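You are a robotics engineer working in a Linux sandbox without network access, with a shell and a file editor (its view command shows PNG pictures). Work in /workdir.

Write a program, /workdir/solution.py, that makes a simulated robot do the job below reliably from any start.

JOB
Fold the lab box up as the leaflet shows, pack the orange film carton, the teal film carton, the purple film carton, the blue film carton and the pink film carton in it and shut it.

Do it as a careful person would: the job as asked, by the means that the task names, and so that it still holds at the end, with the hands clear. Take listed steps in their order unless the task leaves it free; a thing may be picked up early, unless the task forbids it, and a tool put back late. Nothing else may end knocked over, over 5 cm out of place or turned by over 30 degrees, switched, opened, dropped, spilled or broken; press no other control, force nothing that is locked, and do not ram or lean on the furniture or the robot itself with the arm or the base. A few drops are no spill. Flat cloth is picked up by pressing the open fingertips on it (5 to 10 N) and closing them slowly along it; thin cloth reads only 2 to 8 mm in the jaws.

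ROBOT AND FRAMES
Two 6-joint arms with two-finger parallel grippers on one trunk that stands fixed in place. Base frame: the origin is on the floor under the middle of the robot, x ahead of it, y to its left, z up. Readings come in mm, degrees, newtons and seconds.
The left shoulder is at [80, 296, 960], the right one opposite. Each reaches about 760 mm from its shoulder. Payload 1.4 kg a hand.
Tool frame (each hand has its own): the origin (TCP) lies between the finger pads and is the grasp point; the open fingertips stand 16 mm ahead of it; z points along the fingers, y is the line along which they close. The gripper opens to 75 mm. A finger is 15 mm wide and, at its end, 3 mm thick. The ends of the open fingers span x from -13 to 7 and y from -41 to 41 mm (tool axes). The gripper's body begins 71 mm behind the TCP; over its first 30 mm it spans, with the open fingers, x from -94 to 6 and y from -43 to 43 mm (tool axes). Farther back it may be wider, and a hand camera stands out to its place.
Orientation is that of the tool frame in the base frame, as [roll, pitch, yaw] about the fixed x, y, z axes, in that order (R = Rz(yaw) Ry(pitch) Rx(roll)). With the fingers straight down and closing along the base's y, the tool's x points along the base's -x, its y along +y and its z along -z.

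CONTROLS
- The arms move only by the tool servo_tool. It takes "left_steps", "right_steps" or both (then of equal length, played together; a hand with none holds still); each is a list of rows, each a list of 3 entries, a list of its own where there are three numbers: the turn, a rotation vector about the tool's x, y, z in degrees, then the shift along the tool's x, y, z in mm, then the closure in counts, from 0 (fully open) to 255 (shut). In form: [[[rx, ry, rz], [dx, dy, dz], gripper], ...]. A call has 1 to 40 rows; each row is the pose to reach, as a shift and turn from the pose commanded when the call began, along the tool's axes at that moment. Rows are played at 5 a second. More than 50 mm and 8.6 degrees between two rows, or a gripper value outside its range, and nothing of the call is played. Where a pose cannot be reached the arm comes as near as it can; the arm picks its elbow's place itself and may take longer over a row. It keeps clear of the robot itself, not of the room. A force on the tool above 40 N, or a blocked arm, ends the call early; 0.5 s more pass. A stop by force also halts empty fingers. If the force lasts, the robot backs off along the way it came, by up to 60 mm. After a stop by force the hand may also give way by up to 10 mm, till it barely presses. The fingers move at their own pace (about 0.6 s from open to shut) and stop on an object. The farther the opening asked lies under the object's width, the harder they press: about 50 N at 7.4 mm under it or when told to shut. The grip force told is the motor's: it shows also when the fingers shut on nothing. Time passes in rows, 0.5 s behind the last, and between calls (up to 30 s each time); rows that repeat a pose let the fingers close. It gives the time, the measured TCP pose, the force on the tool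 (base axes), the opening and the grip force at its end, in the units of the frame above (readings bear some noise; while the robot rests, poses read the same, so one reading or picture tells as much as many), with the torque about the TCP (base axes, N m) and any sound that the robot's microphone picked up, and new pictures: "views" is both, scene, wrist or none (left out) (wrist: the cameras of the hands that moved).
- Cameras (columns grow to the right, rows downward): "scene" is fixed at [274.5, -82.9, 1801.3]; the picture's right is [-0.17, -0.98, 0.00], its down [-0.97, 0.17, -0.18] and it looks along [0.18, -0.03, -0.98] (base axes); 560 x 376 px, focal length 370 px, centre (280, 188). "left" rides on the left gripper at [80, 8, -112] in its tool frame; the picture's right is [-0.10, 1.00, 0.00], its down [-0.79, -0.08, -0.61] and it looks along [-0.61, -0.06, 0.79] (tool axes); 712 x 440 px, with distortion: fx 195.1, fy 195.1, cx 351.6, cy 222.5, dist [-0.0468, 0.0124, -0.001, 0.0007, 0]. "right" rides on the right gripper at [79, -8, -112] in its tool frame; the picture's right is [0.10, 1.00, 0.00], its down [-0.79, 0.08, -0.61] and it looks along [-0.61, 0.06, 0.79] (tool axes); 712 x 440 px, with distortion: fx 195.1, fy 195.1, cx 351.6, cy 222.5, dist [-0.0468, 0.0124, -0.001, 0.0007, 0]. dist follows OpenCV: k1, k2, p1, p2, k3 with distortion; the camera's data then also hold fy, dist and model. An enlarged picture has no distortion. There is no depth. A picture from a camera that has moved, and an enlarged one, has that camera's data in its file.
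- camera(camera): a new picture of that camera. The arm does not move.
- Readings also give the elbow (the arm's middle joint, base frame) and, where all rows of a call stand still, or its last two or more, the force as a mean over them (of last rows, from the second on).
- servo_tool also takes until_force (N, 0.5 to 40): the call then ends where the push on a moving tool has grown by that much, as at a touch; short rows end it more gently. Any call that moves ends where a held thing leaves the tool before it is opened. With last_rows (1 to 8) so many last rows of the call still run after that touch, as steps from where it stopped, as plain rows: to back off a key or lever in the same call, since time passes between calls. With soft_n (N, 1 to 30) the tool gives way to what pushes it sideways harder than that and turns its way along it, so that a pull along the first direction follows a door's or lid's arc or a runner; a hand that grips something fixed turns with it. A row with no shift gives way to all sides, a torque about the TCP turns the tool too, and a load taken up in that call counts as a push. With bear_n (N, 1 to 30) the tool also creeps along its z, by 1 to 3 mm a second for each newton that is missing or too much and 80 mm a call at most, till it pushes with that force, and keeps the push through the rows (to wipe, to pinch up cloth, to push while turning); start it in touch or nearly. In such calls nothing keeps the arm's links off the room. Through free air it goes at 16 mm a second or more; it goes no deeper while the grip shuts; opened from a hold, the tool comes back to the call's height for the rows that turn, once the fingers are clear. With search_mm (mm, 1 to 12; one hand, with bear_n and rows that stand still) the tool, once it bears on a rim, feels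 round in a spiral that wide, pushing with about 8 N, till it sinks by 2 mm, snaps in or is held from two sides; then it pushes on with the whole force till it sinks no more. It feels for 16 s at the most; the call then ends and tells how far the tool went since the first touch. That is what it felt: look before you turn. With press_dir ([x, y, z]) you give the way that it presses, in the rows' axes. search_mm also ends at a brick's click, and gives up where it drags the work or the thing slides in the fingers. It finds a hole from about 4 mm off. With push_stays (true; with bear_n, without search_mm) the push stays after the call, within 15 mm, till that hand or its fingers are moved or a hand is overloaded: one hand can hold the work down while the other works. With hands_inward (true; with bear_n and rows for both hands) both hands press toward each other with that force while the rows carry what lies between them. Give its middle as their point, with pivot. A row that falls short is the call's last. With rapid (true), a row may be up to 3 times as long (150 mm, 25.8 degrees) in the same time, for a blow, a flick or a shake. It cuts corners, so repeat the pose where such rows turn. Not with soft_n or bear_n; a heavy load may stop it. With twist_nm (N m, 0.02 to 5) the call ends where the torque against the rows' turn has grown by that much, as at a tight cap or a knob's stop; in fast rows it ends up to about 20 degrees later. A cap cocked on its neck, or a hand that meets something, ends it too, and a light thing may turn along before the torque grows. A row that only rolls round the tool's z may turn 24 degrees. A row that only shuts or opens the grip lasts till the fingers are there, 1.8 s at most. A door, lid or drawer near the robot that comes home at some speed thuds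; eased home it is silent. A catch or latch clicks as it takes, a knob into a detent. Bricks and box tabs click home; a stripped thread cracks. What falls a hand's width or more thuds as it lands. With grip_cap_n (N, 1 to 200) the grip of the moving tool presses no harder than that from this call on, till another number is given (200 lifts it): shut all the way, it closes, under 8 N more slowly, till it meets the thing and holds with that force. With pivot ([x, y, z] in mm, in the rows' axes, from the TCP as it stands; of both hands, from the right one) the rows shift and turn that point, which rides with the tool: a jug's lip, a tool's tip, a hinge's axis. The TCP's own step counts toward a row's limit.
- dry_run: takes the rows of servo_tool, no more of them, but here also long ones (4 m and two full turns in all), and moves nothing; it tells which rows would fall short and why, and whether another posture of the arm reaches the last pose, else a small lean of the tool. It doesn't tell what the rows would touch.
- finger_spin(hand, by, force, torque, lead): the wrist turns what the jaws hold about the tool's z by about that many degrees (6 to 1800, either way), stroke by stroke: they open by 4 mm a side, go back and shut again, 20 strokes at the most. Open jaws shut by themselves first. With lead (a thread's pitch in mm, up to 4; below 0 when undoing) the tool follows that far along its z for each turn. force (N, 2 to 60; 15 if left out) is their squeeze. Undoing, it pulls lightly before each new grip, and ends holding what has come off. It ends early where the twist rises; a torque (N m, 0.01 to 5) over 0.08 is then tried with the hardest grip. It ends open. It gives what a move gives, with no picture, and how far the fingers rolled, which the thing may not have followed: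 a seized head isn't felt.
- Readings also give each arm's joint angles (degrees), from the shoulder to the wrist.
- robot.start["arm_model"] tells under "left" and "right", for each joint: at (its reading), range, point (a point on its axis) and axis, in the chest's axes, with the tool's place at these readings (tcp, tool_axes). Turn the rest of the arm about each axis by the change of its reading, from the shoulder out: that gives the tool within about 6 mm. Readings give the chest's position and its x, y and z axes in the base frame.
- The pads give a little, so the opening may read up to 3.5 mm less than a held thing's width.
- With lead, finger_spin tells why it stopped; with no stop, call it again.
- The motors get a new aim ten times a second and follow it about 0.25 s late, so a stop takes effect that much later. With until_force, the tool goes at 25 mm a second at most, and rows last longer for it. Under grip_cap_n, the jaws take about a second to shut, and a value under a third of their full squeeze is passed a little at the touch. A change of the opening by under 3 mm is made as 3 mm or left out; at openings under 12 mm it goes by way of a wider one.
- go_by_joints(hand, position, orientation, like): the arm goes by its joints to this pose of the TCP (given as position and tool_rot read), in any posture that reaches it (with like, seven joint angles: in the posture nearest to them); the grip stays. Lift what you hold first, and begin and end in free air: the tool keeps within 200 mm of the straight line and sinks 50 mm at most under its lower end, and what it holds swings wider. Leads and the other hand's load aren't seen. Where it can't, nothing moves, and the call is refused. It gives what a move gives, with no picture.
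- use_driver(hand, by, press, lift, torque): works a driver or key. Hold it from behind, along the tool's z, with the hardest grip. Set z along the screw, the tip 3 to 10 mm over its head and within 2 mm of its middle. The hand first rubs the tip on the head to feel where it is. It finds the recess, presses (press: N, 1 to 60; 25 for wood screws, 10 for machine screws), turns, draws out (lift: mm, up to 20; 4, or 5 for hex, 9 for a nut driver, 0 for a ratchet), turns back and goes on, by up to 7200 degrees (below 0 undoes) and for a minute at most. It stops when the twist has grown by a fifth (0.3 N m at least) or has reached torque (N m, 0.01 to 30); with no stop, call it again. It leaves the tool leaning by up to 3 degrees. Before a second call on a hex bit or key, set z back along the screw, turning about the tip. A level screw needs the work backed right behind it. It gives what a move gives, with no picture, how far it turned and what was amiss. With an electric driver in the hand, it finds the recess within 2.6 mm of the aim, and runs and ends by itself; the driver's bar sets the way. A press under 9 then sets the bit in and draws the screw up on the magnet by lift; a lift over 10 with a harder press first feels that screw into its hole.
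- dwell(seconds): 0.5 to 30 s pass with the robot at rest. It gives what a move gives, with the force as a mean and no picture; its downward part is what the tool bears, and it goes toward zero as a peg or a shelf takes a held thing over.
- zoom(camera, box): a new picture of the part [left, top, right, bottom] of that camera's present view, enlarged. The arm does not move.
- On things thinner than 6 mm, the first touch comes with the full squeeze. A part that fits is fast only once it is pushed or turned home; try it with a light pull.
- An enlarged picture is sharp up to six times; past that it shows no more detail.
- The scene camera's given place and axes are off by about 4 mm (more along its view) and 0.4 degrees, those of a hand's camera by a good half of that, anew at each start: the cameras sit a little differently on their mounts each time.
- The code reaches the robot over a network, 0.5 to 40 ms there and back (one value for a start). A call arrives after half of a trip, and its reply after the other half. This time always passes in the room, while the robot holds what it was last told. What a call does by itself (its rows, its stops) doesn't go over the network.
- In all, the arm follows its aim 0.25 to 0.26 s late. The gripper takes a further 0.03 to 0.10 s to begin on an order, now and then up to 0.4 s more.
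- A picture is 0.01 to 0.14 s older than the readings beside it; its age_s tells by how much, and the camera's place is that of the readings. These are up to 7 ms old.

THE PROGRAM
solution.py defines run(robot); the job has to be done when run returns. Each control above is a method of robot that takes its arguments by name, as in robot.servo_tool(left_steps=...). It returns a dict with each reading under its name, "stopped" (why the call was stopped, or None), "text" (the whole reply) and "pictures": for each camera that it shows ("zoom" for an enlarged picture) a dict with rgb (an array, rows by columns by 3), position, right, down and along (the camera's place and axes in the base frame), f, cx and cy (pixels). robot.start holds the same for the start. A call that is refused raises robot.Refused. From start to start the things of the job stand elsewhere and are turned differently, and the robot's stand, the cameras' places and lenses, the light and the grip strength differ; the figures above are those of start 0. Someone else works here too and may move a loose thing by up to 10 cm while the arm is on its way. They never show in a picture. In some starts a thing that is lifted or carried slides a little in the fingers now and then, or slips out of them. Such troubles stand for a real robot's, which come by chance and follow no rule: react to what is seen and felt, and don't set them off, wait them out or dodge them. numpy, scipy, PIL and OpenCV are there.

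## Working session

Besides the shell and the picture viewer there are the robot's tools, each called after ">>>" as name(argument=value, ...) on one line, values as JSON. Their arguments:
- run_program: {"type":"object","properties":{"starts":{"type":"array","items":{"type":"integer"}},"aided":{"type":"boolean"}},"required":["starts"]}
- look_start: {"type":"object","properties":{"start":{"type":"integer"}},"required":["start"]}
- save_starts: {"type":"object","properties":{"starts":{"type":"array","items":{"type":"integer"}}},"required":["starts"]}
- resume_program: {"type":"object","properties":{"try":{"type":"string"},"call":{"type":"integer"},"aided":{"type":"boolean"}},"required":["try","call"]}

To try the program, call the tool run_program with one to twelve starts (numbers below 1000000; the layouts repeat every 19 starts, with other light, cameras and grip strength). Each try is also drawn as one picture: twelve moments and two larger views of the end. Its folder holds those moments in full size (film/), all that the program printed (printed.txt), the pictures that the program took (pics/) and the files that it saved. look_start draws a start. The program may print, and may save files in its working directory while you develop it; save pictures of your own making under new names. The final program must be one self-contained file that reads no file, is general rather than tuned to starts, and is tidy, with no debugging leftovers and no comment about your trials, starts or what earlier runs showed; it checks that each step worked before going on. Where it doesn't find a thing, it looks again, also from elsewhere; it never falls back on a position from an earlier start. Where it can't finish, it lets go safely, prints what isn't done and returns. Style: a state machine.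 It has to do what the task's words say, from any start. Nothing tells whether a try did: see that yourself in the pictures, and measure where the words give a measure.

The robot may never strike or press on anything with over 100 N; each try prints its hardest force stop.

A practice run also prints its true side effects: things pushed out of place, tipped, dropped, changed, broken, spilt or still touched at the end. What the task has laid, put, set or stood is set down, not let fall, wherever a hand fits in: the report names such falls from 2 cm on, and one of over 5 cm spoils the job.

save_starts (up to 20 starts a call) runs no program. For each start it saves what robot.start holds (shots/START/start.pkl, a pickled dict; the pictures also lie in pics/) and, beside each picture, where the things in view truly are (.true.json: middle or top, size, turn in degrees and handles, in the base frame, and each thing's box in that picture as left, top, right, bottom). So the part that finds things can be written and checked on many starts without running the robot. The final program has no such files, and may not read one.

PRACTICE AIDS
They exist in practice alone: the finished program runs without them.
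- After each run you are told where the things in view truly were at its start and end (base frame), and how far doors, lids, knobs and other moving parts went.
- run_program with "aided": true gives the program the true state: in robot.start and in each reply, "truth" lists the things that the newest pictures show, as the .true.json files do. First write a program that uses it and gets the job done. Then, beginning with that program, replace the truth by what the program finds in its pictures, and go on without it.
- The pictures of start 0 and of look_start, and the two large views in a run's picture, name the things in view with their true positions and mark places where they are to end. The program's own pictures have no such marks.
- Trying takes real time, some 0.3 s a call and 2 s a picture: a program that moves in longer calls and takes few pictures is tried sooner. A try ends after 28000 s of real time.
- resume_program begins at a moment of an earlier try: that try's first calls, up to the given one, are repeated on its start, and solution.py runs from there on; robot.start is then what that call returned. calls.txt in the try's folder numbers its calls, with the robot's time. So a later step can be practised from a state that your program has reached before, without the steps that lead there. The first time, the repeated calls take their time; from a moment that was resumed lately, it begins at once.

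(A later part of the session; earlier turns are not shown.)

```bash
cd /workdir && ls && wc -l src/*.py && cat mk lg && cat src/z_job.py
```

```text
lg
mk
pics
runs
shots
solution.py
src
start0
tools
view
   121 src/a_geom.py
   126 src/b_model.py
    41 src/c_picture.py
    34 src/d_tips.py
   111 src/dev0.py
    38 src/dev1.py
     6 src/e1.py
    22 src/e2.py
    13 src/e3.py
    26 src/e4.py
    18 src/e5.py
     4 src/e6.py
    12 src/e7.py
    19 src/e8.py
   144 src/e_fit.py
   184 src/f_motion.py
   147 src/g_sight.py
    64 src/h_cartons.py
   301 src/k_fold.py
   199 src/m_pack.py
    16 src/s1.py
   268 src/x1.py
   244 src/z_job.py
  2158 total
#!/bin/bash
# ./mk 'STOP="x";FROM="074_start5@100"' [extra.py]
cd /workdir; cat src/[a-z]_*.py src/dev0.py src/dev1.py > solution.py; echo "$1" >> solution.py; [ -n "$2" ] && cat src/$2.py >> solution.py; python3 -m py_compile solution.py
#!/bin/bash
cd /workdir; n=$(ls runs | tail -1 | cut -c1-3); for d in runs/${1:-$n}_*; do echo "== $d"; cat $d/log.txt; done


# ---------------------------------------------------------------- the job, as a state machine

TRAY_AT, LID_AT, FAR_WING_AT, PACK_AT = (352, 40), (360, 100), (325, 100), (345, 20)
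# Where the box and the hands come lower than a carton's top while the box is folded, as x and y ranges.
WORK_AREAS = (((150, 505), (-300, 250)), ((150, 525), (-70, 90)), ((230, 420), (250, 390)))


class Job:
    """Each state does one step, checks it and names the next state. After trouble it is entered anew."""

    def __init__(self, robot):
        self.rig = Rig(robot)
        self.sight = Sight(self.rig)
        self.folder, self.packer = Folder(self.rig, self.sight), Packer(self.rig, self.sight)

    def run(self, state="survey"):
        troubles = 0
        while state != "done":
            try:
                state, troubles = getattr(self, state)(), 0
            except Trouble as trouble:
                troubles += 1
                self.withdraw()
                if troubles == 3:
                    print(f"Not done: '{state.replace('_', ' ')}' and all that follows it, because {trouble}.")
                    return
        print("The box is folded, packed and shut.")

    def withdraw(self):
        """Let go of the box and take both hands away."""
        for hand in sorted(HANDS, key=lambda hand: -self.rig.arms[hand].aim.force[2]):
            arm = self.rig.arms[hand]
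            for _ in range(3):
                try:
                    self.rig.move(hand, *[Aim.of(arm.pose, arm.opening + 14 * (arm.opening > 1))] * 4, grip_cap_n=200)
                    self.rig.rest(hand, self.packer.clear_height())
                    break
                except Trouble:
                    continue

    def survey(self):
        """Find the blank and the cartons, and learn each arm's errors from views of the blank."""
        rig, sight, views = self.rig, self.sight, []
        for hand in HANDS:
            rig.jump(hand, pose(DOWN, (300, 300 * SIDE[hand], 980)))
        for hand in HANDS:
            overview, *others = self.packer.survey_aims(hand)
            for aim in (overview, *others):
                rig.travel(hand, aim)
                if sight.look(hand, moved=0, turned_by=180):
                    views.append(sight.last)
                    break
            else:
                raise Trouble("the blank is not to be seen")
            self.measure_mount(hand)
            closer = [Aim(np.eye(4), np.multiply(place, (1, SIDE[hand], 1)), tilt(hand, *turn), WIDEST) for place, turn in (
                ((390, 70, 830), (0, -75)), ((350, 170, 850), (40, 0)), ((340, 110, 860), (15, 60)), ((330, 110, 880), (0, -20, 30)))]
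            for aim in closer + others:
                rig.travel(hand, aim)
                if sight.look(hand, moved=0):
                    views.append(sight.last)
            rig.rest(hand)
        views = [(view, sight.redone(view, state)) for view, state in views]
        for name in CARTONS:
            self.packer.cartons[name] = find_carton([(view.picture, view.camera(state)) for view, state in views], name)
            if self.packer.cartons[name] is None:
                self.packer.search([name])
        things = panel_corners(sight.state) + [corners_of(name, T) for name, T in self.packer.cartons.items()]
        self.packer.bare = bare_table(views, footprint(things))
        return "clear_space"

    def measure_mount(self, hand):
        """Find the camera's place on the hand from its view of the fingertips over the card."""
        arm, found = self.rig.arms[hand], []
        for along in ((90, 60, 20) if hand == "left" else (-190, -150, -60)):
            x, y, _ = apply(self.sight.box, (20, along, 0))
            T = Aim(np.eye(4), (max(x - 45, 290), y, TABLE + 65), np.eye(3), WIDEST).pose
            self.rig.travel(hand, Aim.of(raised(hand, T, 0), WIDEST), 60)
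            picture = Picture(self.rig.call("zoom", camera=hand, box=[275, 155, 430, 250])["pictures"]["zoom"])
            mount = mount_from_fingertips(picture, arm.mount, WIDEST)
            if mount is not None and np.linalg.norm(mount - arm.mount) < 10:
                found.append(mount)
        if found:
            arm.mount = np.median(found, axis=0)

    def blank_on_its_way(self):
        steps = np.repeat([self.sight.state], 8, axis=0)
        steps[:, PLACE] = np.linspace(self.sight.state[PLACE], (*TRAY_AT, 0), 8)
        return footprint([np.vstack(panel_corners(state)) for state in steps])

    def clear_space(self):
        """Move the cartons that lie where the box is to be folded."""
        packer = self.packer
        barred = footprint([list(product(*area)) for area in WORK_AREAS]) | widened(self.blank_on_its_way(), 10)
        for _ in range(25):
            in_the_way = [name for name, T in packer.cartons.items() if (footprint([corners_of(name, T)]) & barred).any()]
            if not in_the_way:
                return "place_blank"
            middle = footprint(panel_corners(self.sight.state)[:1])
            for allowed, name in product((~widened(barred, 8), middle), in_the_way):
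                plan = packer.plan_move(name, ~allowed, on_table(*PACK_AT))
                if plan:
                    packer.move(name, *plan)
                    break
        raise Trouble("there is no room to fold the box")

    def place_blank(self):
        """Slide the blank under two fingertips to where both hands reach all of it."""
        rig, sight, goal = self.rig, self.sight, on_table(*TRAY_AT)
        for _ in range(8):
            start = sight.box
            if np.abs((start - goal)[:2, 3]).max() < 7 and abs(yaw_of(start)) < 3:
                return "lift_sides"

            def finger(hand, s, up=0, press=0, pull=0):
                spot = (np.clip(330 - apply(start, (0, along[hand], 0))[0], 20, 75), along[hand], 1 + up)
                way = unit(apply(goal, spot) - apply(start, spot) + 1e-6)
                turn = tilt(hand, 20, -70)
                return Aim(np.eye(4), apply(blend(start, goal, s), spot), turn, 0, force=pull * way - (0, 0, press))

            along = {"left": 95, "right": -115}
            for hand in sorted(HANDS, key=lambda hand: abs(rig.arms[hand].pose[1, 3])):
                rig.travel(hand, finger(hand, 0, 60))
            sight.look("left")
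            if np.linalg.norm((sight.box - start)[:2, 3]) > 15:
                return "clear_space"
            rig.move_together({hand: [finger(hand, 0, 12), finger(hand, 0, 0, 6),
                                      *[finger(hand, s, 0, 7, 4) for s in (0, 0.25, 0.5, 0.75, 1, 1)],
                                      finger(hand, 1, 0, 6), finger(hand, 1, 30)] for hand in HANDS}, pace=6)
            sight.state[PLACE] = *TRAY_AT, 0
            rig.rest("right")
            self.folder.inspect("left", "front", moved=25)
        raise Trouble("the blank does not slide")

    def lift_sides(self):
        self.rig.rest("right")
        self.folder.inspect("left", "tray")
        for name in ("far side", "near side"):
            self.folder.lift("left", name)
        return "fold_sides"

    def fold_sides(self):
        folder = self.folder
        folder.hold("left", (-4, 50, CARD), 33, -90)
        for name in ("far side", "near side"):
            folder.set_crease(name, 84, 145, lambda top: folder.lay_over(name, 65, top, 9))
        return "fold_ears"

    def fold_ears(self):
        folder = self.folder
        for hand, holder, end in (("right", "left", "back"), ("left", "right", "front")):
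            if not self.rig.arms[holder].aim.force.any():
                self.rig.rest(holder)
                self.rig.rest(hand)
                folder.hold(holder, (-4, 50 * SIDE[holder], CARD), 33, -90)
            for name, top in ((f"far {end} ear", 130), (f"near {end} ear", 138)):
                folder.set_crease(name, 78, top, lambda top: folder.swing_ear(hand, name, top))
        for name in ("far side", "near side"):
            folder.set_crease(name, 84, 0, lambda top: folder.nudge_side("left", name))
        return "roll_front_wall"

    def roll_front_wall(self):
        folder = self.folder
        if not self.rig.arms["right"].aim.force.any():
            folder.hold("right", (-4, -50, CARD), 33, -90)
        folder.inspect("left", "front")
        for angle in (0, 10):
            folder.stroke("left", "rim", angle, 25)
        folder.inspect("left", "front", {"inner": (0, 25)})
        if not folder.roll_front():
            raise Trouble("the tabs did not click")
        self.sight.expect({"front": 90, "rim": 88, "inner": 92, "far side": 90, "near side": 90,
                           "far front ear": 90, "near front ear": 90}, 1)
        folder.inspect("left", "front")
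        return "square_back_ears"

    def square_back_ears(self):
        """The sides are firm now. The back wall can rise only if the ears are out of its way."""
        folder, ears = self.folder, ("far back ear", "near back ear")
        self.rig.rest("left")
        self.rig.rest("right")
        folder.hold("left", (0, 68, 49), 45, 0, 18)
        folder.inspect("right", "tray", {name: about(folder.angle(name), 20, 20) for name in ears})
        for name, top in zip(ears, (133, 142)):
            folder.set_crease(name, 86, top, lambda top: folder.swing_ear("right", name, top))
        return "crease_lid"

    def crease_lid(self):
        """Crease the flap and the wings while the lid still lies on the table."""
        folder = self.folder
        for place, panels in ((LID_AT, (("flap", 58, 112, 0, 4), ("near wing", 87, 152, 60, 6))),
                              (FAR_WING_AT, (("far wing", 87, 150, 50, 6),))):
            if all(folder.angle(name) > least - 6 for name, least, *_ in panels):
                continue
            folder.carry(*place)
            self.rig.rest("left")
            folder.inspect("right", "flap")
            for name, *_ in panels:
                folder.lift("right", name)
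            self.rig.rest("right")
            folder.hold("left", (0, -150, CARD), 35, -20)
            for name, least, top, yaw, press in panels:
                folder.set_crease(name, least, top, lambda top: folder.lay_over(name, yaw, top, press))
        return "raise_back_wall"

    def raise_back_wall(self):
        self.folder.carry(*PACK_AT)
        self.folder.inspect("right", "wing")
        self.rig.rest("right")
        self.folder.set_crease("back", 25, 90, lambda top: self.folder.bend_back_wall())
        return "pack"

    def pack(self):
        packer = self.packer
        for _ in range(30):
            left = [name for name in CARTONS if name not in packer.packed]
            if not left:
                return "shut"
            due = [name for name in left if CARTONS[name][0] == CARTONS[left[0]][0]]
            barred = widened(footprint(panel_corners(self.sight.state)), 30)
            options = [(packer.pack, name, packer.plan_packing) for name in due]
            options += [(packer.move, name, lambda name: packer.plan_move(name, barred, self.sight.box)) for name in left]
            for act, name, planner in options:
                plan = planner(name)
                if plan:
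                    act(name, *plan)
                    break
        raise Trouble("a carton is out of reach")

    def shut(self):
        folder = self.folder
        self.rig.rest("right", OVER_LID)
        folder.tuck_flap(folder.bring_lid_over())
        folder.press_lid()
        self.rig.rest("right")
        folder.inspect("left", "front", {"lid": (30, 98)})
        self.rig.rest("left")
        return "done"


def run(robot):
    Job(robot).run()
```

```bash
cd /workdir && cat src/k_fold.py
```

```text
# ---------------------------------------------------------------- folding

class PanelGrip:
    """A hand that straddles a flat panel: the inner fingertip by its crease, the outer one at its edge.
    The frame stands on the table under the crease, with x towards the edge. A lean is towards -x."""

    PRESS = 25

    def __init__(self, rig, hand, frame, length, yaw):
        self.rig, self.hand, self.frame, self.length, self.yaw = rig, hand, frame, length, yaw
        self.arm, self.x = rig.arms[hand], -8.0

    def aim(self, lean, opening, press=0, up=0, width=None):
        at = (0, np.sign(self.yaw) * ((width or opening) / 2 + 1.5), TIP[2])
        return Aim(self.frame, (self.x, 0, CARD + up), rot("y", -lean) @ rot("z", self.yaw), opening, at, (0, 0, -press))

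    def move(self, *aims, **options):
        self.rig.move(self.hand, *aims, **options)

    def stroke(self, angle, most):
        """Pinch the panel, which rests at `angle`, and roll over the inner tip, so that the outer one lifts the edge."""
        span, lean = self.length * np.cos(np.radians(angle + 6)), -3 if angle < 5 else -1.5
        wide, opening = span + 16, span + 1
        self.rig.travel(self.hand, self.aim(-3, wide, up=self.length))
        self.move(self.aim(-3, wide, up=8), self.aim(-3, wide, 4, up=-2), self.aim(-3, wide, 10),
                  self.aim(lean, wide, self.PRESS), pace=7)
        self.x = -6.0
        try:
            self.move(*[self.aim(lean, opening + gap, self.PRESS) for gap in (10.5, 7, 3.5, 0, 0)])
            if self.arm.grip < (9 if angle < 7 else 20):
                opening -= 3.2
                self.move(*[self.aim(lean + 1, opening, self.PRESS)] * 2)
            for lean, seconds in ((15, 3), (24, 7)) if angle < 7 else ((22, 3), (most, 8)):
                self.move(self.aim(lean, opening, self.PRESS, width=span), pace=2.4)
                self.rig.wait(seconds)
            self.move(self.aim(lean, opening + 5, 6))
        except Trouble:
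            lean = np.degrees(np.arcsin((inverse(self.frame) @ self.arm.pose)[0, 2]))
        self.move(self.aim(lean, span + 12), self.aim(lean, wide, up=12), self.aim(0, wide, up=12))


def about(angle, below, above):
    return angle - below, angle + above


class Folder:
    """The moves that fold the box. Places are in the box's frame."""

    # For each hand: where it looks from, as place, lean and yaw.
    VIEWS = {("left", "tray"): ((0, 100, 90), 15, -90), ("right", "tray"): ((0, -100, 90), 15, -90),
             ("left", "front"): ((40, 150, 80), 30, 0), ("right", "wing"): ((0, -180, 100), 15, -90),
             ("right", "flap"): ((30, -290, 70), 35, 0), ("left", "lid"): ((0, 20, 110), 25, -40)}
    # For each panel that is lifted off the table: its length, the place along the crease, the hand's yaw, the view.
    FLAT = {"side": (47.7, 0, -90, "tray"), "wing": (39.1, -212, 90, "wing"), "flap": (39.1, -10, 0, "flap"),
            "rim": (52.2, -12, 0, "front")}

    def __init__(self, rig, sight):
        self.rig, self.sight = rig, sight

    def angle(self, name):
        return self.sight.angles[name]

    def aim(self, hand, place, lean=0, yaw=0, opening=0, at=TIP, force=(0, 0, 0)):
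        return Aim(self.sight.box, place, tilt(hand, lean, yaw), opening, at, force)

    def crease(self, name, along):
        _, point, axis, _ = PANELS[name]
        outward = np.degrees(np.arctan2(axis[0], -axis[1]))
        return self.sight.box @ pose(rot("z", outward), (*(point + along * np.abs(axis)), 0)), outward

    def inspect(self, hand, view, loose=None, moved=3.0):
        """Look at the box; if that fails, again from farther off."""
        place, lean, yaw = self.VIEWS[hand, view]
        for up, turn in ((0, 0), (40, 25), (90, 0)):
            self.rig.travel(hand, self.aim(hand, np.add(place, (0, 0, up)), lean, yaw + turn))
            if self.sight.look(hand, loose, moved):
                return
        raise Trouble("the box is not to be seen")

    def hold(self, hand, place, lean, yaw, force=20):
        """Pin the box to the table with shut fingers."""
        def above(up, press=0):
            return self.aim(hand, np.add(place, (0, 0, up)), lean, yaw, force=(0, 0, -press))

        self.rig.travel(hand, above(70))
        self.sight.look(hand)
        self.rig.move(hand, above(70), above(12), pace=15)
        self.rig.move(hand, above(-2, 4), above(0, force), above(0, force), pace=6)

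    def carry(self, x, y):
        """Move the tray by its front wall."""
        def grip(frame, z, opening):
            return Aim(frame, (0, 73, z), np.eye(3), opening)

        goal = on_table(x, y)
        self.rig.rest("right")
        for _ in range(4):
            self.inspect("left", "front", moved=6)
            box = self.sight.box
            if np.linalg.norm((box - goal)[:2, 3]) < 9 and abs(yaw_of(box)) < 3:
                return
            self.rig.travel("left", grip(box, 70, 35))
            self.rig.move("left", grip(box, 15, 35), *[grip(box, 15, 0)] * 5, pace=12)
            self.rig.move("left", grip(box, 17, 0), grip(goal, 17, 0), grip(goal, 15, 0), pace=8)
            self.sight.state[PLACE] = x, y, 0
            self.rig.set_jaws("left", 35)
        raise Trouble("the tray could not be moved")

    def stroke(self, hand, name, angle, most=35):
        length, along, yaw, _ = self.FLAT[name.split()[-1]]
        frame, outward = self.crease(name, along)
        PanelGrip(self.rig, hand, frame, length, wrap(yaw - outward)).stroke(angle, most)

    def lift(self, hand, name):
        """Work a flat panel up, stroke by stroke, till a fingertip fits under it."""
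        for _ in range(7):
            if self.angle(name) > 30:
                return
            self.stroke(hand, name, max(self.angle(name), 0))
            self.inspect(hand, self.FLAT[name.split()[-1]][3], {name: about(self.angle(name), 6, 30)})
        raise Trouble(f"the {name} does not come up")

    def lay_over(self, name, yaw, top, press):
        """Get the right hand under a lifted panel and lay it over to `top` degrees for a while."""
        length, along, _, view = self.FLAT[name.split()[-1]]
        frame, outward = self.crease(name, along or -20)
        turn = rot("z", -outward) @ tilt("right", 20, yaw)

        def low(x, z, push=0):
            return Aim(frame, (x, 0, z), turn, 0, force=(-push, 0, 0))

        def on(angle, push=0, up=0):
            place = rot("y", -angle) @ (length - 10, 0, -1.5) + (4 * np.sin(np.radians(angle)), 0, 1.5 + up)
            return Aim(frame, place, turn, 0, force=rot("y", -angle) @ (0, 0, push))

        edge = length * np.cos(np.radians(min(self.angle(name), 80)))
        self.rig.travel("right", low(edge + 20, 60))
        under = [low(edge + 20, 8), low(edge + 6, 8, 2), low(length * 0.55, 16, 4)]
        self.rig.move("right", *(under if self.angle(name) < 60 else [on(50)]),
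                      *[on(angle, np.interp(angle, (110, 140), (3, press))) for angle in np.linspace(80, top, 14)], pace=5)
        self.rig.wait(12)
        self.rig.move("right", on(top - 10), on(top * 0.75), on(top * 0.6, up=3), on(top * 0.45, up=3),
                      on(top * 0.3, up=15), pace=8)
        self.inspect("right", view, {name: (self.angle(name) - 10, 115)})

    def set_crease(self, name, least, top, bend):
        """A crease keeps about two thirds of its fold: bend(top) ever farther till it rests at `least` or more."""
        for _ in range(4):
            before = self.angle(name)
            if before >= least:
                return
            bend(top)
            if self.angle(name) > least - 30:
                top += np.clip((least + 3 - self.angle(name)) / 0.65, 5, 18)
            if least - 6 < self.angle(name) < before + 1:
                return
        if self.angle(name) < least - 6:
            raise Trouble(f"the {name} springs back to {self.angle(name):.0f} degrees")

    def swing_ear(self, hand, name, top):
        """Push an ear round to `top` degrees for a while."""
        side = PANELS[name][0]
        spot = np.sign(PANELS[name][3][0]) * (110, EAR_Y + 38)

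        def on(angle, push=0, up=0):
            ear = panel_poses({side: self.angle(side), name: angle})[name]
            return self.aim(hand, apply(ear, (*spot, 0)) + (0, 0, up), 15, 65, 0, (7, 0, 16), ear[:3, 2] * push)

        first = self.angle(name) - 45
        self.rig.travel(hand, on(first, up=45))
        self.rig.move(hand, *[on(angle, max(angle, 0) / 60 * (angle > first)) for angle in np.linspace(first, top, 14)], pace=12)
        self.rig.wait(9)
        self.rig.move(hand, *[on(angle) for angle in np.linspace(top, 40, 8)], pace=15)
        self.inspect(hand, "tray", {side: about(self.angle(side), 24, 12), name: (first + 35, 116)})

    def nudge_side(self, hand, name):
        """Push a side that has sagged outward a little past upright."""
        def at(x, z):
            return self.aim(hand, (np.sign(PANELS[name][1][0]) * x, 30 * SIDE[hand], z), 25, 70)

        self.rig.travel(hand, at(115, 70))
        self.rig.move(hand, at(115, 36), at(74, 36), at(74, 36), at(105, 36), pace=7)
        self.inspect(hand, "tray", {name: (60, 105)})

    def roll_front(self):
        """Raise the front wall, fold its inner half over the ears and press the tabs into the floor.
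        Returns whether they were heard to click."""
        def rolling(y, z, lean, opening, inward, down):
            return self.aim("left", (-34, y, z), lean, 0, opening, (0, -opening / 2, 16), (0, -inward, -down))

        def astride(z, opening, down=0):
            return self.aim("left", (-34, 73, z), opening=opening, force=(0, 0, -down))

        def go(aims, **options):
            """A panel that snaps away from a finger stops both arms; then take the work up again."""
            try:
                self.rig.move("left", *aims, pace=4, **options)
            except Trouble:
                self.rig.move_together({"left": aims[-1:], "right": [holding]}, pace=4)

        way = np.array([(192, 4, 45, 0, 0, 0), (161, 4, 45, 0, 0, 0), (146, 35, 45, 0, 1, -1), (120, 55, 35, 0, 2, -1),
                        (85, 66, 25, 38, 3, 0), (62, 66, 25, 38, 5, 3), (58, 50, 25, 38, 3, 20), (45, 45, 20, 38, 0, 5),
                        (42, 35, 10, 38, 0, 5), (42, 20, 0, 38, 0, 5), (58, 20, 0, 22, 0, 4)], float)
        holding, clicks = self.rig.arms["right"].aim, self.rig.clicks
        self.rig.travel("left", rolling(192, 30, 45, 0, 0, 0))
        for a, b in zip(way, way[1:]):
            count = int(max(np.linalg.norm((b - a)[:2]) / 6, abs(b - a)[3] / 4, 1))
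            go([rolling(*point) for point in np.linspace(a, b, count + 1)])
        go([astride(25, 14)] * 2)
        for cap in (12, 20, 30):
            go([astride(25, 0)] * 6, grip_cap_n=cap)
            for down in (10, 17, 24):
                if self.rig.clicks == clicks:
                    go([astride(22, 0, down)] * 3)
            go([astride(18, 22)] * 3 + [astride(25, 22)], grip_cap_n=200)
            if self.rig.clicks > clicks:
                break
        self.rig.set_jaws("left", 40)
        return self.rig.clicks > clicks

    def bend_back_wall(self):
        """Pinch the near wing, lift the lid by it and stand the back wall up for a while."""
        def wing(back, lid, opening, up=0, push=0):
            frame = self.sight.box @ panel_poses({"back": back, "lid": lid - back})["lid"]
            return Aim(frame, (-76, -185, 15 + up), tilt("right", 48, -90), opening, force=rot("x", lid - back) @ (0, 0, push))

        back, lid = self.angle("back"), self.angle("back") + self.angle("lid")
        self.hold("left", (35, 15, CARD), 38, -45, 28)
        self.rig.travel("right", wing(back, lid, 24, up=55))
        self.rig.move("right", wing(back, lid, 24), *[wing(back, lid, 0)] * 4, pace=10)
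        if not 1 < self.rig.arms["right"].opening < 8:
            raise Trouble("the wing was missed")
        self.rig.move("right", *[wing(back, angle, 0) for angle in np.linspace(lid, 60, 7)], pace=8)
        self.rig.move("right", *[wing(angle, 60, 0, push=5) for angle in np.linspace(back, 90, 7)[1:]], pace=5)
        self.rig.wait(10)
        self.rig.move("right", wing(70, 60, 0), wing(45, 60, 0), pace=6)
        self.rig.rest("left")
        self.rig.move("right", *[wing(45, 60, 24)] * 3, wing(45, 60, 24, up=40), pace=10)
        self.rig.move("right", Aim.of(shift(-35, 0, 0) @ self.rig.arms["right"].aim.pose, 24),
                      self.aim("right", (-110, -230, 160), 10, -60))
        self.rig.rest("right", OVER_LID)
        self.sight.expect({"lid": 0})
        self.inspect("left", "lid", {"back": (0, 70), "lid": (-15, 30)})

    def on_lid(self, back, lid, lean, opening, push=0, pull=0, off=0):
        """The right hand with its upper fingertip on the lid; the lower one backs the back wall up."""
        panel = panel_poses({"back": back, "lid": lid})["lid"]
        return self.aim("right", apply(panel, (0, -184.3, -1 - off)), lean, 0, opening, (0, opening / 2 + 1.5, 16),
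                        panel[:3, :3] @ (0, -pull, push))

    def bring_lid_over(self):
        """Swing the lid up and over till it stands ajar. Returns the lid angle at which the right hand aims."""
        self.hold("left", (0, 68, 49), 45, 0, 18)
        self.rig.travel("right", self.aim("right", (0, -310, 100), 50), OVER_LID)
        self.rig.move("right", self.aim("right", (0, -275, 55), 55), self.on_lid(self.angle("back"), 0, 55, 0, off=15), pace=15)
        way = np.array([(55, 8, 55, 0, 0, 0), (80, 18, 50, 40, 1, 0), (90, 30, 45, 74, 2, 1), (90, 45, 42, 74, 4, 2),
                        (90, 60, 39, 74, 5, 1)], float)
        self.rig.move("right", *[self.on_lid(*point) for a, b in zip(way, way[1:]) for point in np.linspace(a, b, 9)], pace=6)
        self.rig.move("left", self.aim("left", (0, 68, 49), 45), self.aim("left", (0, 72, 62), 45),
                      self.aim("left", (0, 115, 75), 35), pace=10)
        self.rig.travel("left", self.aim("left", (0, 125, 85), 35))
        self.sight.expect({"back": 90})
        aimed = 60
        for _ in range(5):
            if not self.sight.look("left", {"lid": (30, 85), "flap": about(self.angle("flap"), 12, 12)}):
                raise Trouble("the lid is not to be seen")
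            if self.angle("lid") > 62:
                break
            aimed += 0.8 * (65 - self.angle("lid"))
            self.rig.move("right", self.on_lid(90, aimed, 39, 74, 5, 1), pace=4)
        self.rig.move("right", self.on_lid(90, aimed, 39, 74))
        return aimed

    def tuck_flap(self, aimed):
        """Bend the flap in with a fingertip and lower the lid till the flap is behind the front wall."""
        def tip(y, z):
            return self.aim("left", (0, y, z), 25, 0, 50, (0, 25, 16))

        def on_flap(lid, flap, push=0):
            panel = panel_poses({"back": 90, "lid": lid, "flap": flap})["flap"]
            return self.aim("left", apply(panel, (0, -293, -2)), 25, 0, 50, (0, 25, 16), panel[:3, 2] * push)

        lid = self.angle("lid")
        self.rig.move("left", tip(150, 95), tip(110, 110))
        self.rig.move("left", on_flap(lid, 30), on_flap(lid, 70), on_flap(lid, 90, 2), on_flap(lid, 115, 4), pace=3)
        self.sight.look("left", {"lid": (55, 90), "flap": (50, 125)})
        self.rig.move_together({"left": [on_flap(79, 115, 4)], "right": [self.on_lid(90, aimed + 80 - lid, 37, 74, 3, 1)]}, pace=3)
        self.sight.look("left", {"lid": (55, 90), "flap": (50, 125)})
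        self.rig.move("left", tip(66, 58), tip(100, 80), tip(150, 90), pace=6)
        self.sight.look("left", {"lid": (55, 98), "flap": (30, 125)})

    def press_lid(self):
        self.rig.move("right", self.on_lid(90, 90, 28, 74, 7), pace=3)
        self.rig.wait(10)
        self.rig.move("right", self.on_lid(90, 90, 28, 74), self.on_lid(90, 90, 20, 74, off=10),
                      self.on_lid(90, 90, 20, 74, off=80), pace=5)


OVER_LID = 190
```

```bash
cd /workdir && cat src/a_geom.py src/b_model.py src/f_motion.py
```

```text
from itertools import islice, product

import numpy as np
import cv2
from scipy.optimize import least_squares
from scipy.spatial import ConvexHull
from scipy.spatial.transform import Rotation

TABLE = 740.0
HANDS = ("left", "right")
SIDE = {"left": 1, "right": -1}


# ---------------------------------------------------------------- poses and arm kinematics

def rot(axis, degrees):
    c, s = np.cos(np.radians(degrees)), np.sin(np.radians(degrees))
    return np.array({"x": [[1, 0, 0], [0, c, -s], [0, s, c]],
                     "y": [[c, 0, s], [0, 1, 0], [-s, 0, c]],
                     "z": [[c, -s, 0], [s, c, 0], [0, 0, 1]]}[axis], float)


def pose(rotation=np.eye(3), position=(0, 0, 0)):
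    T = np.eye(4)
    T[:3, :3], T[:3, 3] = rotation, position
    return T


def shift(x, y, z):
    return pose(position=(x, y, z))


def inverse(T):
    return pose(T[:3, :3].T, -T[:3, :3].T @ T[:3, 3])


def apply(T, points):
    return np.asarray(points, float) @ T[:3, :3].T + T[:3, 3]


def turn_of(rotation):
    """Rotation vector in degrees."""
    return Rotation.from_matrix(rotation).as_rotvec(degrees=True)


def turned(vector):
    return cv2.Rodrigues(np.radians(np.asarray(vector, float)))[0]


def blend(A, B, s):
    rotation = A[:3, :3] @ turned(s * turn_of(A[:3, :3].T @ B[:3, :3]))
    return pose(rotation, (1 - s) * A[:3, 3] + s * B[:3, 3])


def unit(v):
    v = np.asarray(v, float)
    return v / np.linalg.norm(v, axis=-1, keepdims=True)


def wrap(degrees, period=360):
    return (degrees + period / 2) % period - period / 2


def yaw_of(T):
    return np.degrees(np.arctan2(T[1, 0], T[0, 0]))


DOWN = np.diag([-1.0, 1.0, -1.0])
SHOULDER, UPPER_ARM, FOREARM, ELBOW_SET, WRIST, HAND, FINGER_SET = 20, 264, 245, 60, 74.2, 166.1, 44
JOINT_RANGE = np.array([[-148, 173], [-88, 118], [2, 175], [-88, 88], [2, 178], [-118, 118]], float)


def arm_base(hand):
    return np.array([60.0, 300.0 * SIDE[hand], 960.0])


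def chain(hand, q):
    """The tool's pose, and a point and the axis of each joint."""
    s = SIDE[hand]
    links = [("z", -s, q[0], (SHOULDER, 0, 0)), ("y", 1, q[1], (0, 0, UPPER_ARM)),
             ("y", 1, q[2], (-ELBOW_SET, 0, FOREARM)), ("y", 1, q[3], (0, 0, WRIST)),
             ("x", -s, q[4] - 90, (0, 0, 0)), ("z", -s, q[5], (FINGER_SET, 0, HAND))]
    R, p, points, axes = np.eye(3), arm_base(hand), [], []
    for axis, sign, angle, link in links:
        points.append(p)
        axes.append(sign * R[:, "xyz".index(axis)])
        R = R @ rot(axis, sign * angle)
        p = p + R @ link
    return pose(R, p), np.array(points), np.array(axes)


def forward(hand, q):
    return chain(hand, q)[0]


def droop(hand, q):
    """Degrees by which each joint gives under the arm's weight, unseen by its motor."""
    T, points, axes = chain(hand, q)
    return -np.cross(axes, (T[:3, 3] + points[4]) / 2 - points)[:, 2] / 300 * (0, 0.7, 0.5, 1.3, 1.0, 0)


def joints_for(hand, T):
    """Joint angles for a tool pose, and the margin in degrees to the nearest limit."""
    s = SIDE[hand]
    wrist = apply(T, (-FINGER_SET, 0, -HAND)) - arm_base(hand)
    heading = np.degrees(np.arctan2(wrist[1], wrist[0]))
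    M = rot("z", -heading) @ T[:3, :3]
    pitch = np.arctan2(M[0, 2], M[2, 2])
    lean = np.degrees(-np.arcsin(np.clip(M[1, 2], -1, 1)))
    roll = np.degrees(np.arctan2(M[1, 0], M[1, 1]))
    out = np.hypot(wrist[0], wrist[1]) - SHOULDER - WRIST * np.sin(pitch)
    up = wrist[2] - WRIST * np.cos(pitch)
    fore = np.hypot(FOREARM, ELBOW_SET)
    cosine = (out ** 2 + up ** 2 - UPPER_ARM ** 2 - fore ** 2) / (2 * UPPER_ARM * fore)
    bend = np.arccos(np.clip(cosine, -1, 1))
    q2 = np.arctan2(out, up) - np.arctan2(fore * np.sin(bend), UPPER_ARM + fore * np.cos(bend))
    q3 = bend + np.arctan2(ELBOW_SET, FOREARM)
    q = np.array([-s * heading, np.degrees(q2), np.degrees(q3), wrap(np.degrees(pitch - q2 - q3)),
                  90 - s * lean, -s * roll])
    stretch = np.degrees(bend) - 12 - 200 * max(cosine - 1, 0)
    return q, min((q - JOINT_RANGE[:, 0]).min(), (JOINT_RANGE[:, 1] - q).min(), stretch)


# ---------------------------------------------------------------- the box
# Box frame: origin on the table under the middle of the floor panel, y towards the front wall,
# z up. "far" is the +x side, "near" the -x side. Outlines are those of the flat blank.

CARD = 3.0
HALF_X, HALF_Y, WALL = 81.5, 76.5, 48.0
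EAR_Y = 73.2


def mirrored(points):
    return [(-x, y) for x, y in points[::-1]]


def symmetric(points):
    return points + mirrored(points)


def build_panels():
    """name: (parent, point on the crease, crease direction, outline)"""
    inner = [(78, 131.6), (75.3, 176.8), (62.7, 176.8), (59.6, 179.8), (29.4, 179.8), (26.7, 176.8)]
    panels = {
        "floor": (None, (0, 0), (1, 0), symmetric([(81.5, -76.5), (81.5, 76.5)])),
        "front": ("floor", (0, 76.5), (1, 0), symmetric([(82.7, 76.5), (82.7, 124.6)])),
        "rim": ("front", (0, 124.6), (1, 0), symmetric([(78.3, 124.6), (78, 131.6)])),
        "inner": ("rim", (0, 131.6), (1, 0), symmetric(inner)),
        "back": ("floor", (0, -76.5), (-1, 0), symmetric([(81.3, -124.3), (81.3, -76.5)])),
        "lid": ("back", (0, -124.3), (-1, 0), symmetric([(77.3, -267.6), (77.3, -124.3)])),
        "flap": ("lid", (0, -267.6), (-1, 0), symmetric([(59.8, -306.7), (71.6, -267.6)])),
    }
    side = [(81.5, -73.2), (129.2, -73.2), (129.2, 73.2), (81.5, 73.2)]
    front_ear = [(85, 73.2), (127.1, 73.2), (127.1, 113), (117, 132.5), (85, 132.5)]
    back_ear = [(85, -128.1), (117, -128.1), (127.1, -108.6), (127.1, -73.2), (85, -73.2)]
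    wing = [(77.3, -260.3), (116.4, -244.5), (116.4, -174.8), (108.7, -159), (101, -147),
            (91.2, -136.7), (85, -132.5), (77.3, -131)]
    for name, s in (("far", 1), ("near", -1)):
        for part, parent, point, axis, outline in (
                ("side", "floor", (s * 81.5, 0), (0, -s), side),
                ("front ear", name + " side", (0, 73.2), (1, 0), front_ear),
                ("back ear", name + " side", (0, -73.2), (-1, 0), back_ear),
                ("wing", "lid", (s * 77.3, 0), (0, -s), wing)):
            panels[f"{name} {part}"] = (parent, point, axis, outline if s > 0 else mirrored(outline))
    return panels


PANELS = build_panels()
SLOTS = [[(x, 67.5), (x, 72.2), (x + 36.5, 72.2), (x + 36.5, 67.5)] for x in (-63, 26.5)]


def panel_poses(angles):
    """For each panel, the map from the flat blank to the box folded by these crease angles."""
    poses = {None: np.eye(4)}
    for name, (parent, point, axis, _) in PANELS.items():
        R, p = turned(np.array([*axis, 0]) * angles.get(name, 0.0)), np.array([*point, CARD / 2])
        poses[name] = poses[parent] @ pose(R, p - R @ p)
    return poses


def outline_edges():
    """Samples along the edges of all panels: point, direction, panel, and the crease it lies on (-1 if cut)."""
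    rows = []

    def add(a, b, z, panel, crease):
        a, b = np.array([*a, z], float), np.array([*b, z], float)
        count = int(np.linalg.norm(b - a) / 5 - 0.3)
        rows.extend((a + (b - a) * (k + 1) / (count + 1), unit(b - a), panel, crease) for k in range(count))

    for panel, (name, (_, _, _, outline)) in enumerate(PANELS.items()):
        for i, (a, b) in enumerate(zip(outline, outline[1:] + outline[:1])):
            creases = [k for k, (other, (parent, point, axis, _)) in enumerate(PANELS.items())
                       if parent and name in (other, parent)
                       and np.allclose(np.subtract([a, b], point) @ (axis[1], axis[0]), 0)]
            for z in (0, CARD):
                add(a, b, z, panel, creases[0] if creases else -1)
    for slot in SLOTS:
        for i in (1, 3):
            add(slot[i], slot[(i + 1) % 4], CARD, 0, -1)
    return tuple(np.array(column) for column in zip(*rows))


def solid(points, grow=0.0):
    """The planes that bound the convex hull of points, repeated to a fixed number."""
    planes = np.unique(ConvexHull(points).equations.round(4), axis=0) - (0, 0, 0, grow)
    return np.resize(planes, (12, 4))


def first_hit(solids, eye, points):
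    """How far along each ray from the eye it meets a solid: 1 is at the point, infinity nowhere."""
    planes = np.float32(solids).transpose(1, 0, 2)
    away = (planes[..., :3] @ np.float32(eye) + planes[..., 3])[..., None]
    rate = planes[..., :3] @ np.float32(points - eye).T + np.float32(1e-9)
    at = -away / rate
    enter, leave = np.where(rate < 0, at, 0).max(0), np.where(rate > 0, at, np.inf).min(0)
    return np.where((enter < leave) & (enter > 0), enter, np.inf).min(0)


PANEL_NAMES = list(PANELS)
EDGE_POINT, EDGE_DIRECTION, EDGE_PANEL, EDGE_CREASE = outline_edges()
PANEL_SOLIDS = np.array([solid([(x, y, z) for x, y in p[3] for z in (0, CARD)], -0.25) for p in PANELS.values()])


def carried_by(name):
    """The panels that turn with a crease."""
    return [name] + [n for child, p in PANELS.items() if p[0] == name for n in carried_by(child)]


CARRIES = np.array([[panel in carried_by(crease) for panel in PANELS] for crease in PANELS])


# ---------------------------------------------------------------- the hand's shape

FINGER = [(x, y, z) for xs, thick, z in (((7, -8), 3.5, 16), ((9, -45), 19, -21), ((10, -94), 32, -66))
          for x in xs for y in (0, thick)]
FINGER_SOLID = solid(FINGER, 2)
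PALM_SOLID = solid([(x, y, z) for x in (-94, 14) for y in (-56, 56) for z in (-58, -200)])
CAMERA_SOLID = solid([(x, y, z) for x in (0, 112) for y in (-24, 24) for z in (-100, -145)])


def any_inside(solids, points, margin=0.0):
    return ((solids[..., :3] @ points.T + solids[..., 3:]).max(1) < margin).any()


def hand_solids(T, opening, with_camera):
    fingers = [FINGER_SOLID @ np.diag([1, s, 1, 1]) @ shift(0, -s * opening / 2, 0) for s in (1, -1)]
    return np.array(fingers + [PALM_SOLID] + [CAMERA_SOLID] * with_camera) @ inverse(T)


# ---------------------------------------------------------------- moving the soft arms

STIFFNESS = np.array([80, 80, 80, 10, 10, 10.0])          # N m per radian
STICTION = np.array([0.42, 1.05, 0.78, 0.6, 0.62, 0.6])   # degrees by which a joint trails its command
SAG = np.array([0, 0.17, 0.11, 0.03, 0, 0])
TIP = (0, 0, 16)
WIDEST = 75


class Trouble(Exception):
    """A step did not go as it should."""


def tilt(hand, lean=0.0, yaw=0.0, pitch=0.0):
    """A turn from straight down, mirrored for the right hand. A lean points the fingers towards
    the other hand's side, a pitch points them ahead."""
    return rot("y", -pitch) @ rot("x", -lean * SIDE[hand]) @ rot("z", yaw * SIDE[hand])


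class Aim:
    """Where a hand is to be: its point `at` on `place` of a frame, turned from straight down by `turn`,
    with the fingers at `opening` and that point pushing with `force`."""

    def __init__(self, frame, place, turn, opening, at=TIP, force=(0, 0, 0)):
        rotation = frame[:3, :3] @ turn @ DOWN
        self.at, self.opening = np.array(at, float), opening
        self.pose = pose(rotation, apply(frame, place) - rotation @ self.at)
        self.force = frame[:3, :3] @ np.array(force, float)

    @staticmethod
    def of(T, opening, at=TIP, force=(0, 0, 0)):
        return Aim(np.eye(4), apply(T, at), T[:3, :3] @ DOWN, opening, at, force)

    def rows_from(self, start, pace):
        way = np.linalg.norm(apply(self.pose, self.at) - apply(start.pose, self.at))
        turn = np.linalg.norm(turn_of(start.pose[:3, :3].T @ self.pose[:3, :3]))
        push = np.abs(self.force - start.force) / (1.5, 1.5, 6)
        return int(np.ceil(max(1, way / pace, turn / min(pace / 2, 8), *push) - 0.01))

    def part_from(self, start, s):
        pivot = shift(*self.at)
        T = blend(start.pose @ pivot, self.pose @ pivot, s) @ inverse(pivot)
        return Aim.of(T, self.opening, (1 - s) * start.at + s * self.at, (1 - s) * start.force + s * self.force)


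def raised(hand, T, height):
    """A pose lifted till the fingertips are that high over the table, and drawn in till the arm reaches it."""
    T = shift(0, 0, max(TABLE + height - apply(T, TIP)[2], 0)) @ T
    inward = unit((arm_base(hand) - T[:3, 3]) * (1, 1, 0))
    poses = (shift(*(inward * way)) @ T for way in range(0, 200, 4))
    return next((U for U in poses if joints_for(hand, U)[1] > 2), T)


class Arm:
    def __init__(self, hand, reply):
        self.hand = hand
        self.error = np.zeros(6)     # true joint angles less the read ones
        self.heading = np.zeros(6)   # the way each joint last went
        self.read(reply)
        self.forget_command()
        self.mount = inverse(self.reading) @ Picture(reply["pictures"][hand]).place

    def read(self, reply):
        def get(name):
            return reply[f"{self.hand}_{name}"]
        self.reading = pose(Rotation.from_euler("xyz", get("tool_rot"), degrees=True).as_matrix(), get("position"))
        self.joints = np.delete(get("joint angles"), 2)
        self.joints = self.joints + droop(self.hand, self.joints)
        self.opening, self.grip, self.force = get("opening"), get("grip_force"), np.array(get("contact_force"))

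    @property
    def pose(self):
        return forward(self.hand, self.joints + self.error)

    def forget_command(self):
        self.command, self.aim = self.reading, Aim.of(self.pose, self.opening)

    def commands(self, aims):
        """The poses to command so that friction, sag and load leave the hand at these aims."""
        last = self.joints
        for aim in aims:
            q = joints_for(self.hand, aim.pose)[0] - self.error
            self.heading = np.clip(self.heading + (q - last) / 0.03, -1, 1)
            T, points, axes = chain(self.hand, q)
            torque = np.cross(axes, apply(T, aim.at) - points) @ aim.force / 1000
            lead = STICTION * self.heading - SAG - droop(self.hand, q) + np.degrees(torque / STIFFNESS)
            last = q
            yield forward(self.hand, np.clip(q + lead, JOINT_RANGE[:, 0] + 1.5, JOINT_RANGE[:, 1] - 1.5))


class Rig:
    """The robot's controls, in terms of aims."""

    def __init__(self, robot):
        self.robot, self.clicks = robot, 0
        self.arms = {hand: Arm(hand, robot.start) for hand in HANDS}

    def call(self, control, **arguments):
        try:
            reply = getattr(self.robot, control)(**arguments)
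        except self.robot.Refused as refusal:
            raise Trouble(f"{control} was refused: {refusal}")
        if "left_position" in reply:
            self.clicks += sum(line.count("click") for line in reply["text"].splitlines() if line.startswith("heard"))
            for arm in self.arms.values():
                arm.read(reply)
        return reply

    def jump(self, hand, T):
        """Go through free air by the joints. This also sets the commanded pose, which drifts, anew."""
        angles = Rotation.from_matrix(T[:3, :3]).as_euler("xyz", degrees=True)
        reply = self.call("go_by_joints", hand=hand, position=T[:3, 3].tolist(), orientation=angles.tolist())
        self.arms[hand].forget_command()
        if reply["stopped"]:
            raise Trouble(reply["stopped"])
        self.arms[hand].command = T

    def travel(self, hand, aim, height=90):
        """Rise to a height over the table, swing across and come down on an aim in free air."""
        arm = self.arms[hand]
        start, end = (raised(hand, a.pose, height) for a in (arm.aim, aim))
        first, last = (joints_for(hand, T)[0] for T in (start, end))
        swing = [forward(hand, q) for q in np.linspace(first, last, int(np.linalg.norm(last - first) / 6) + 2)]
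        if arm.aim.force.any():
            self.move(hand, Aim.of(arm.aim.pose, arm.aim.opening))
        self.move(hand, Aim.of(start, arm.aim.opening), *[Aim.of(T, aim.opening) for T in swing[1:]], aim, pace=30)
        self.jump(hand, arm.command)
        arm.aim = aim

    def rest(self, hand, height=90):
        aim = Aim(np.eye(4), (320, 300 * SIDE[hand], TABLE + 190), np.eye(3), 40)
        if not np.allclose(aim.pose, self.arms[hand].aim.pose, atol=0.5):
            self.travel(hand, aim, height)

    def set_jaws(self, hand, opening, rows=4, **options):
        aim = self.arms[hand].aim
        self.move(hand, *[Aim.of(aim.pose, opening, aim.at, aim.force)] * rows, **options)

    def move(self, hand, *aims, pace=25, **options):
        self.move_together({hand: aims}, pace, **options)

    def move_together(self, paths, pace=25, **options):
        """Lead hands through equally many aims, by at most `pace` mm a row."""
        dense, last = {hand: [] for hand in paths}, {hand: self.arms[hand].aim for hand in paths}
        for aims in zip(*paths.values()):
            count = max(aim.rows_from(last[hand], pace) for hand, aim in zip(paths, aims))
            for hand, aim in zip(paths, aims):
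                dense[hand] += [aim.part_from(last[hand], (k + 1) / count) for k in range(count)]
                last[hand] = aim
        poses = {hand: [self.arms[hand].command, *self.arms[hand].commands(dense[hand])] for hand in paths}
        rows = []
        for k, aims in enumerate(zip(*dense.values())):
            steps = [inverse(p[k]) @ p[k + 1] for p in poses.values()]
            count = 1 + int(max(max(np.linalg.norm(D[:3, 3]) / 48, np.linalg.norm(turn_of(D[:3, :3])) / 8.4)
                                for D in steps))
            rows += [{hand: (blend(poses[hand][k], poses[hand][k + 1], (i + 1) / count), aim)
                      for hand, aim in zip(paths, aims)} for i in range(count)]
        for first in range(0, len(rows), 40):
            self.play(rows[first:first + 40], options)

    def play(self, rows, options):
        steps = {}
        for hand in rows[0]:
            origin = inverse(self.arms[hand].command)
            steps[hand + "_steps"] = [
                [turn_of((origin @ T)[:3, :3]).tolist(), (origin @ T)[:3, 3].tolist(),
                 int(np.clip(round(255 * (1 - aim.opening / WIDEST)), 0, 255))]
                for T, aim in (row[hand] for row in rows)]
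        reply = self.call("servo_tool", **steps, **options)
        short = reply["stopped"] or ("out of reach" in reply["text"] and "a pose was out of reach")
        for hand, (T, aim) in rows[-1].items():
            self.arms[hand].command, self.arms[hand].aim = T, aim
        if short:
            for hand in HANDS if reply["stopped"] else rows[0]:
                self.arms[hand].forget_command()
            raise Trouble(short)

    def wait(self, seconds):
        self.call("dwell", seconds=seconds)

    def picture(self, camera):
        return Picture(self.call("camera", camera=camera)["pictures"][camera])
```

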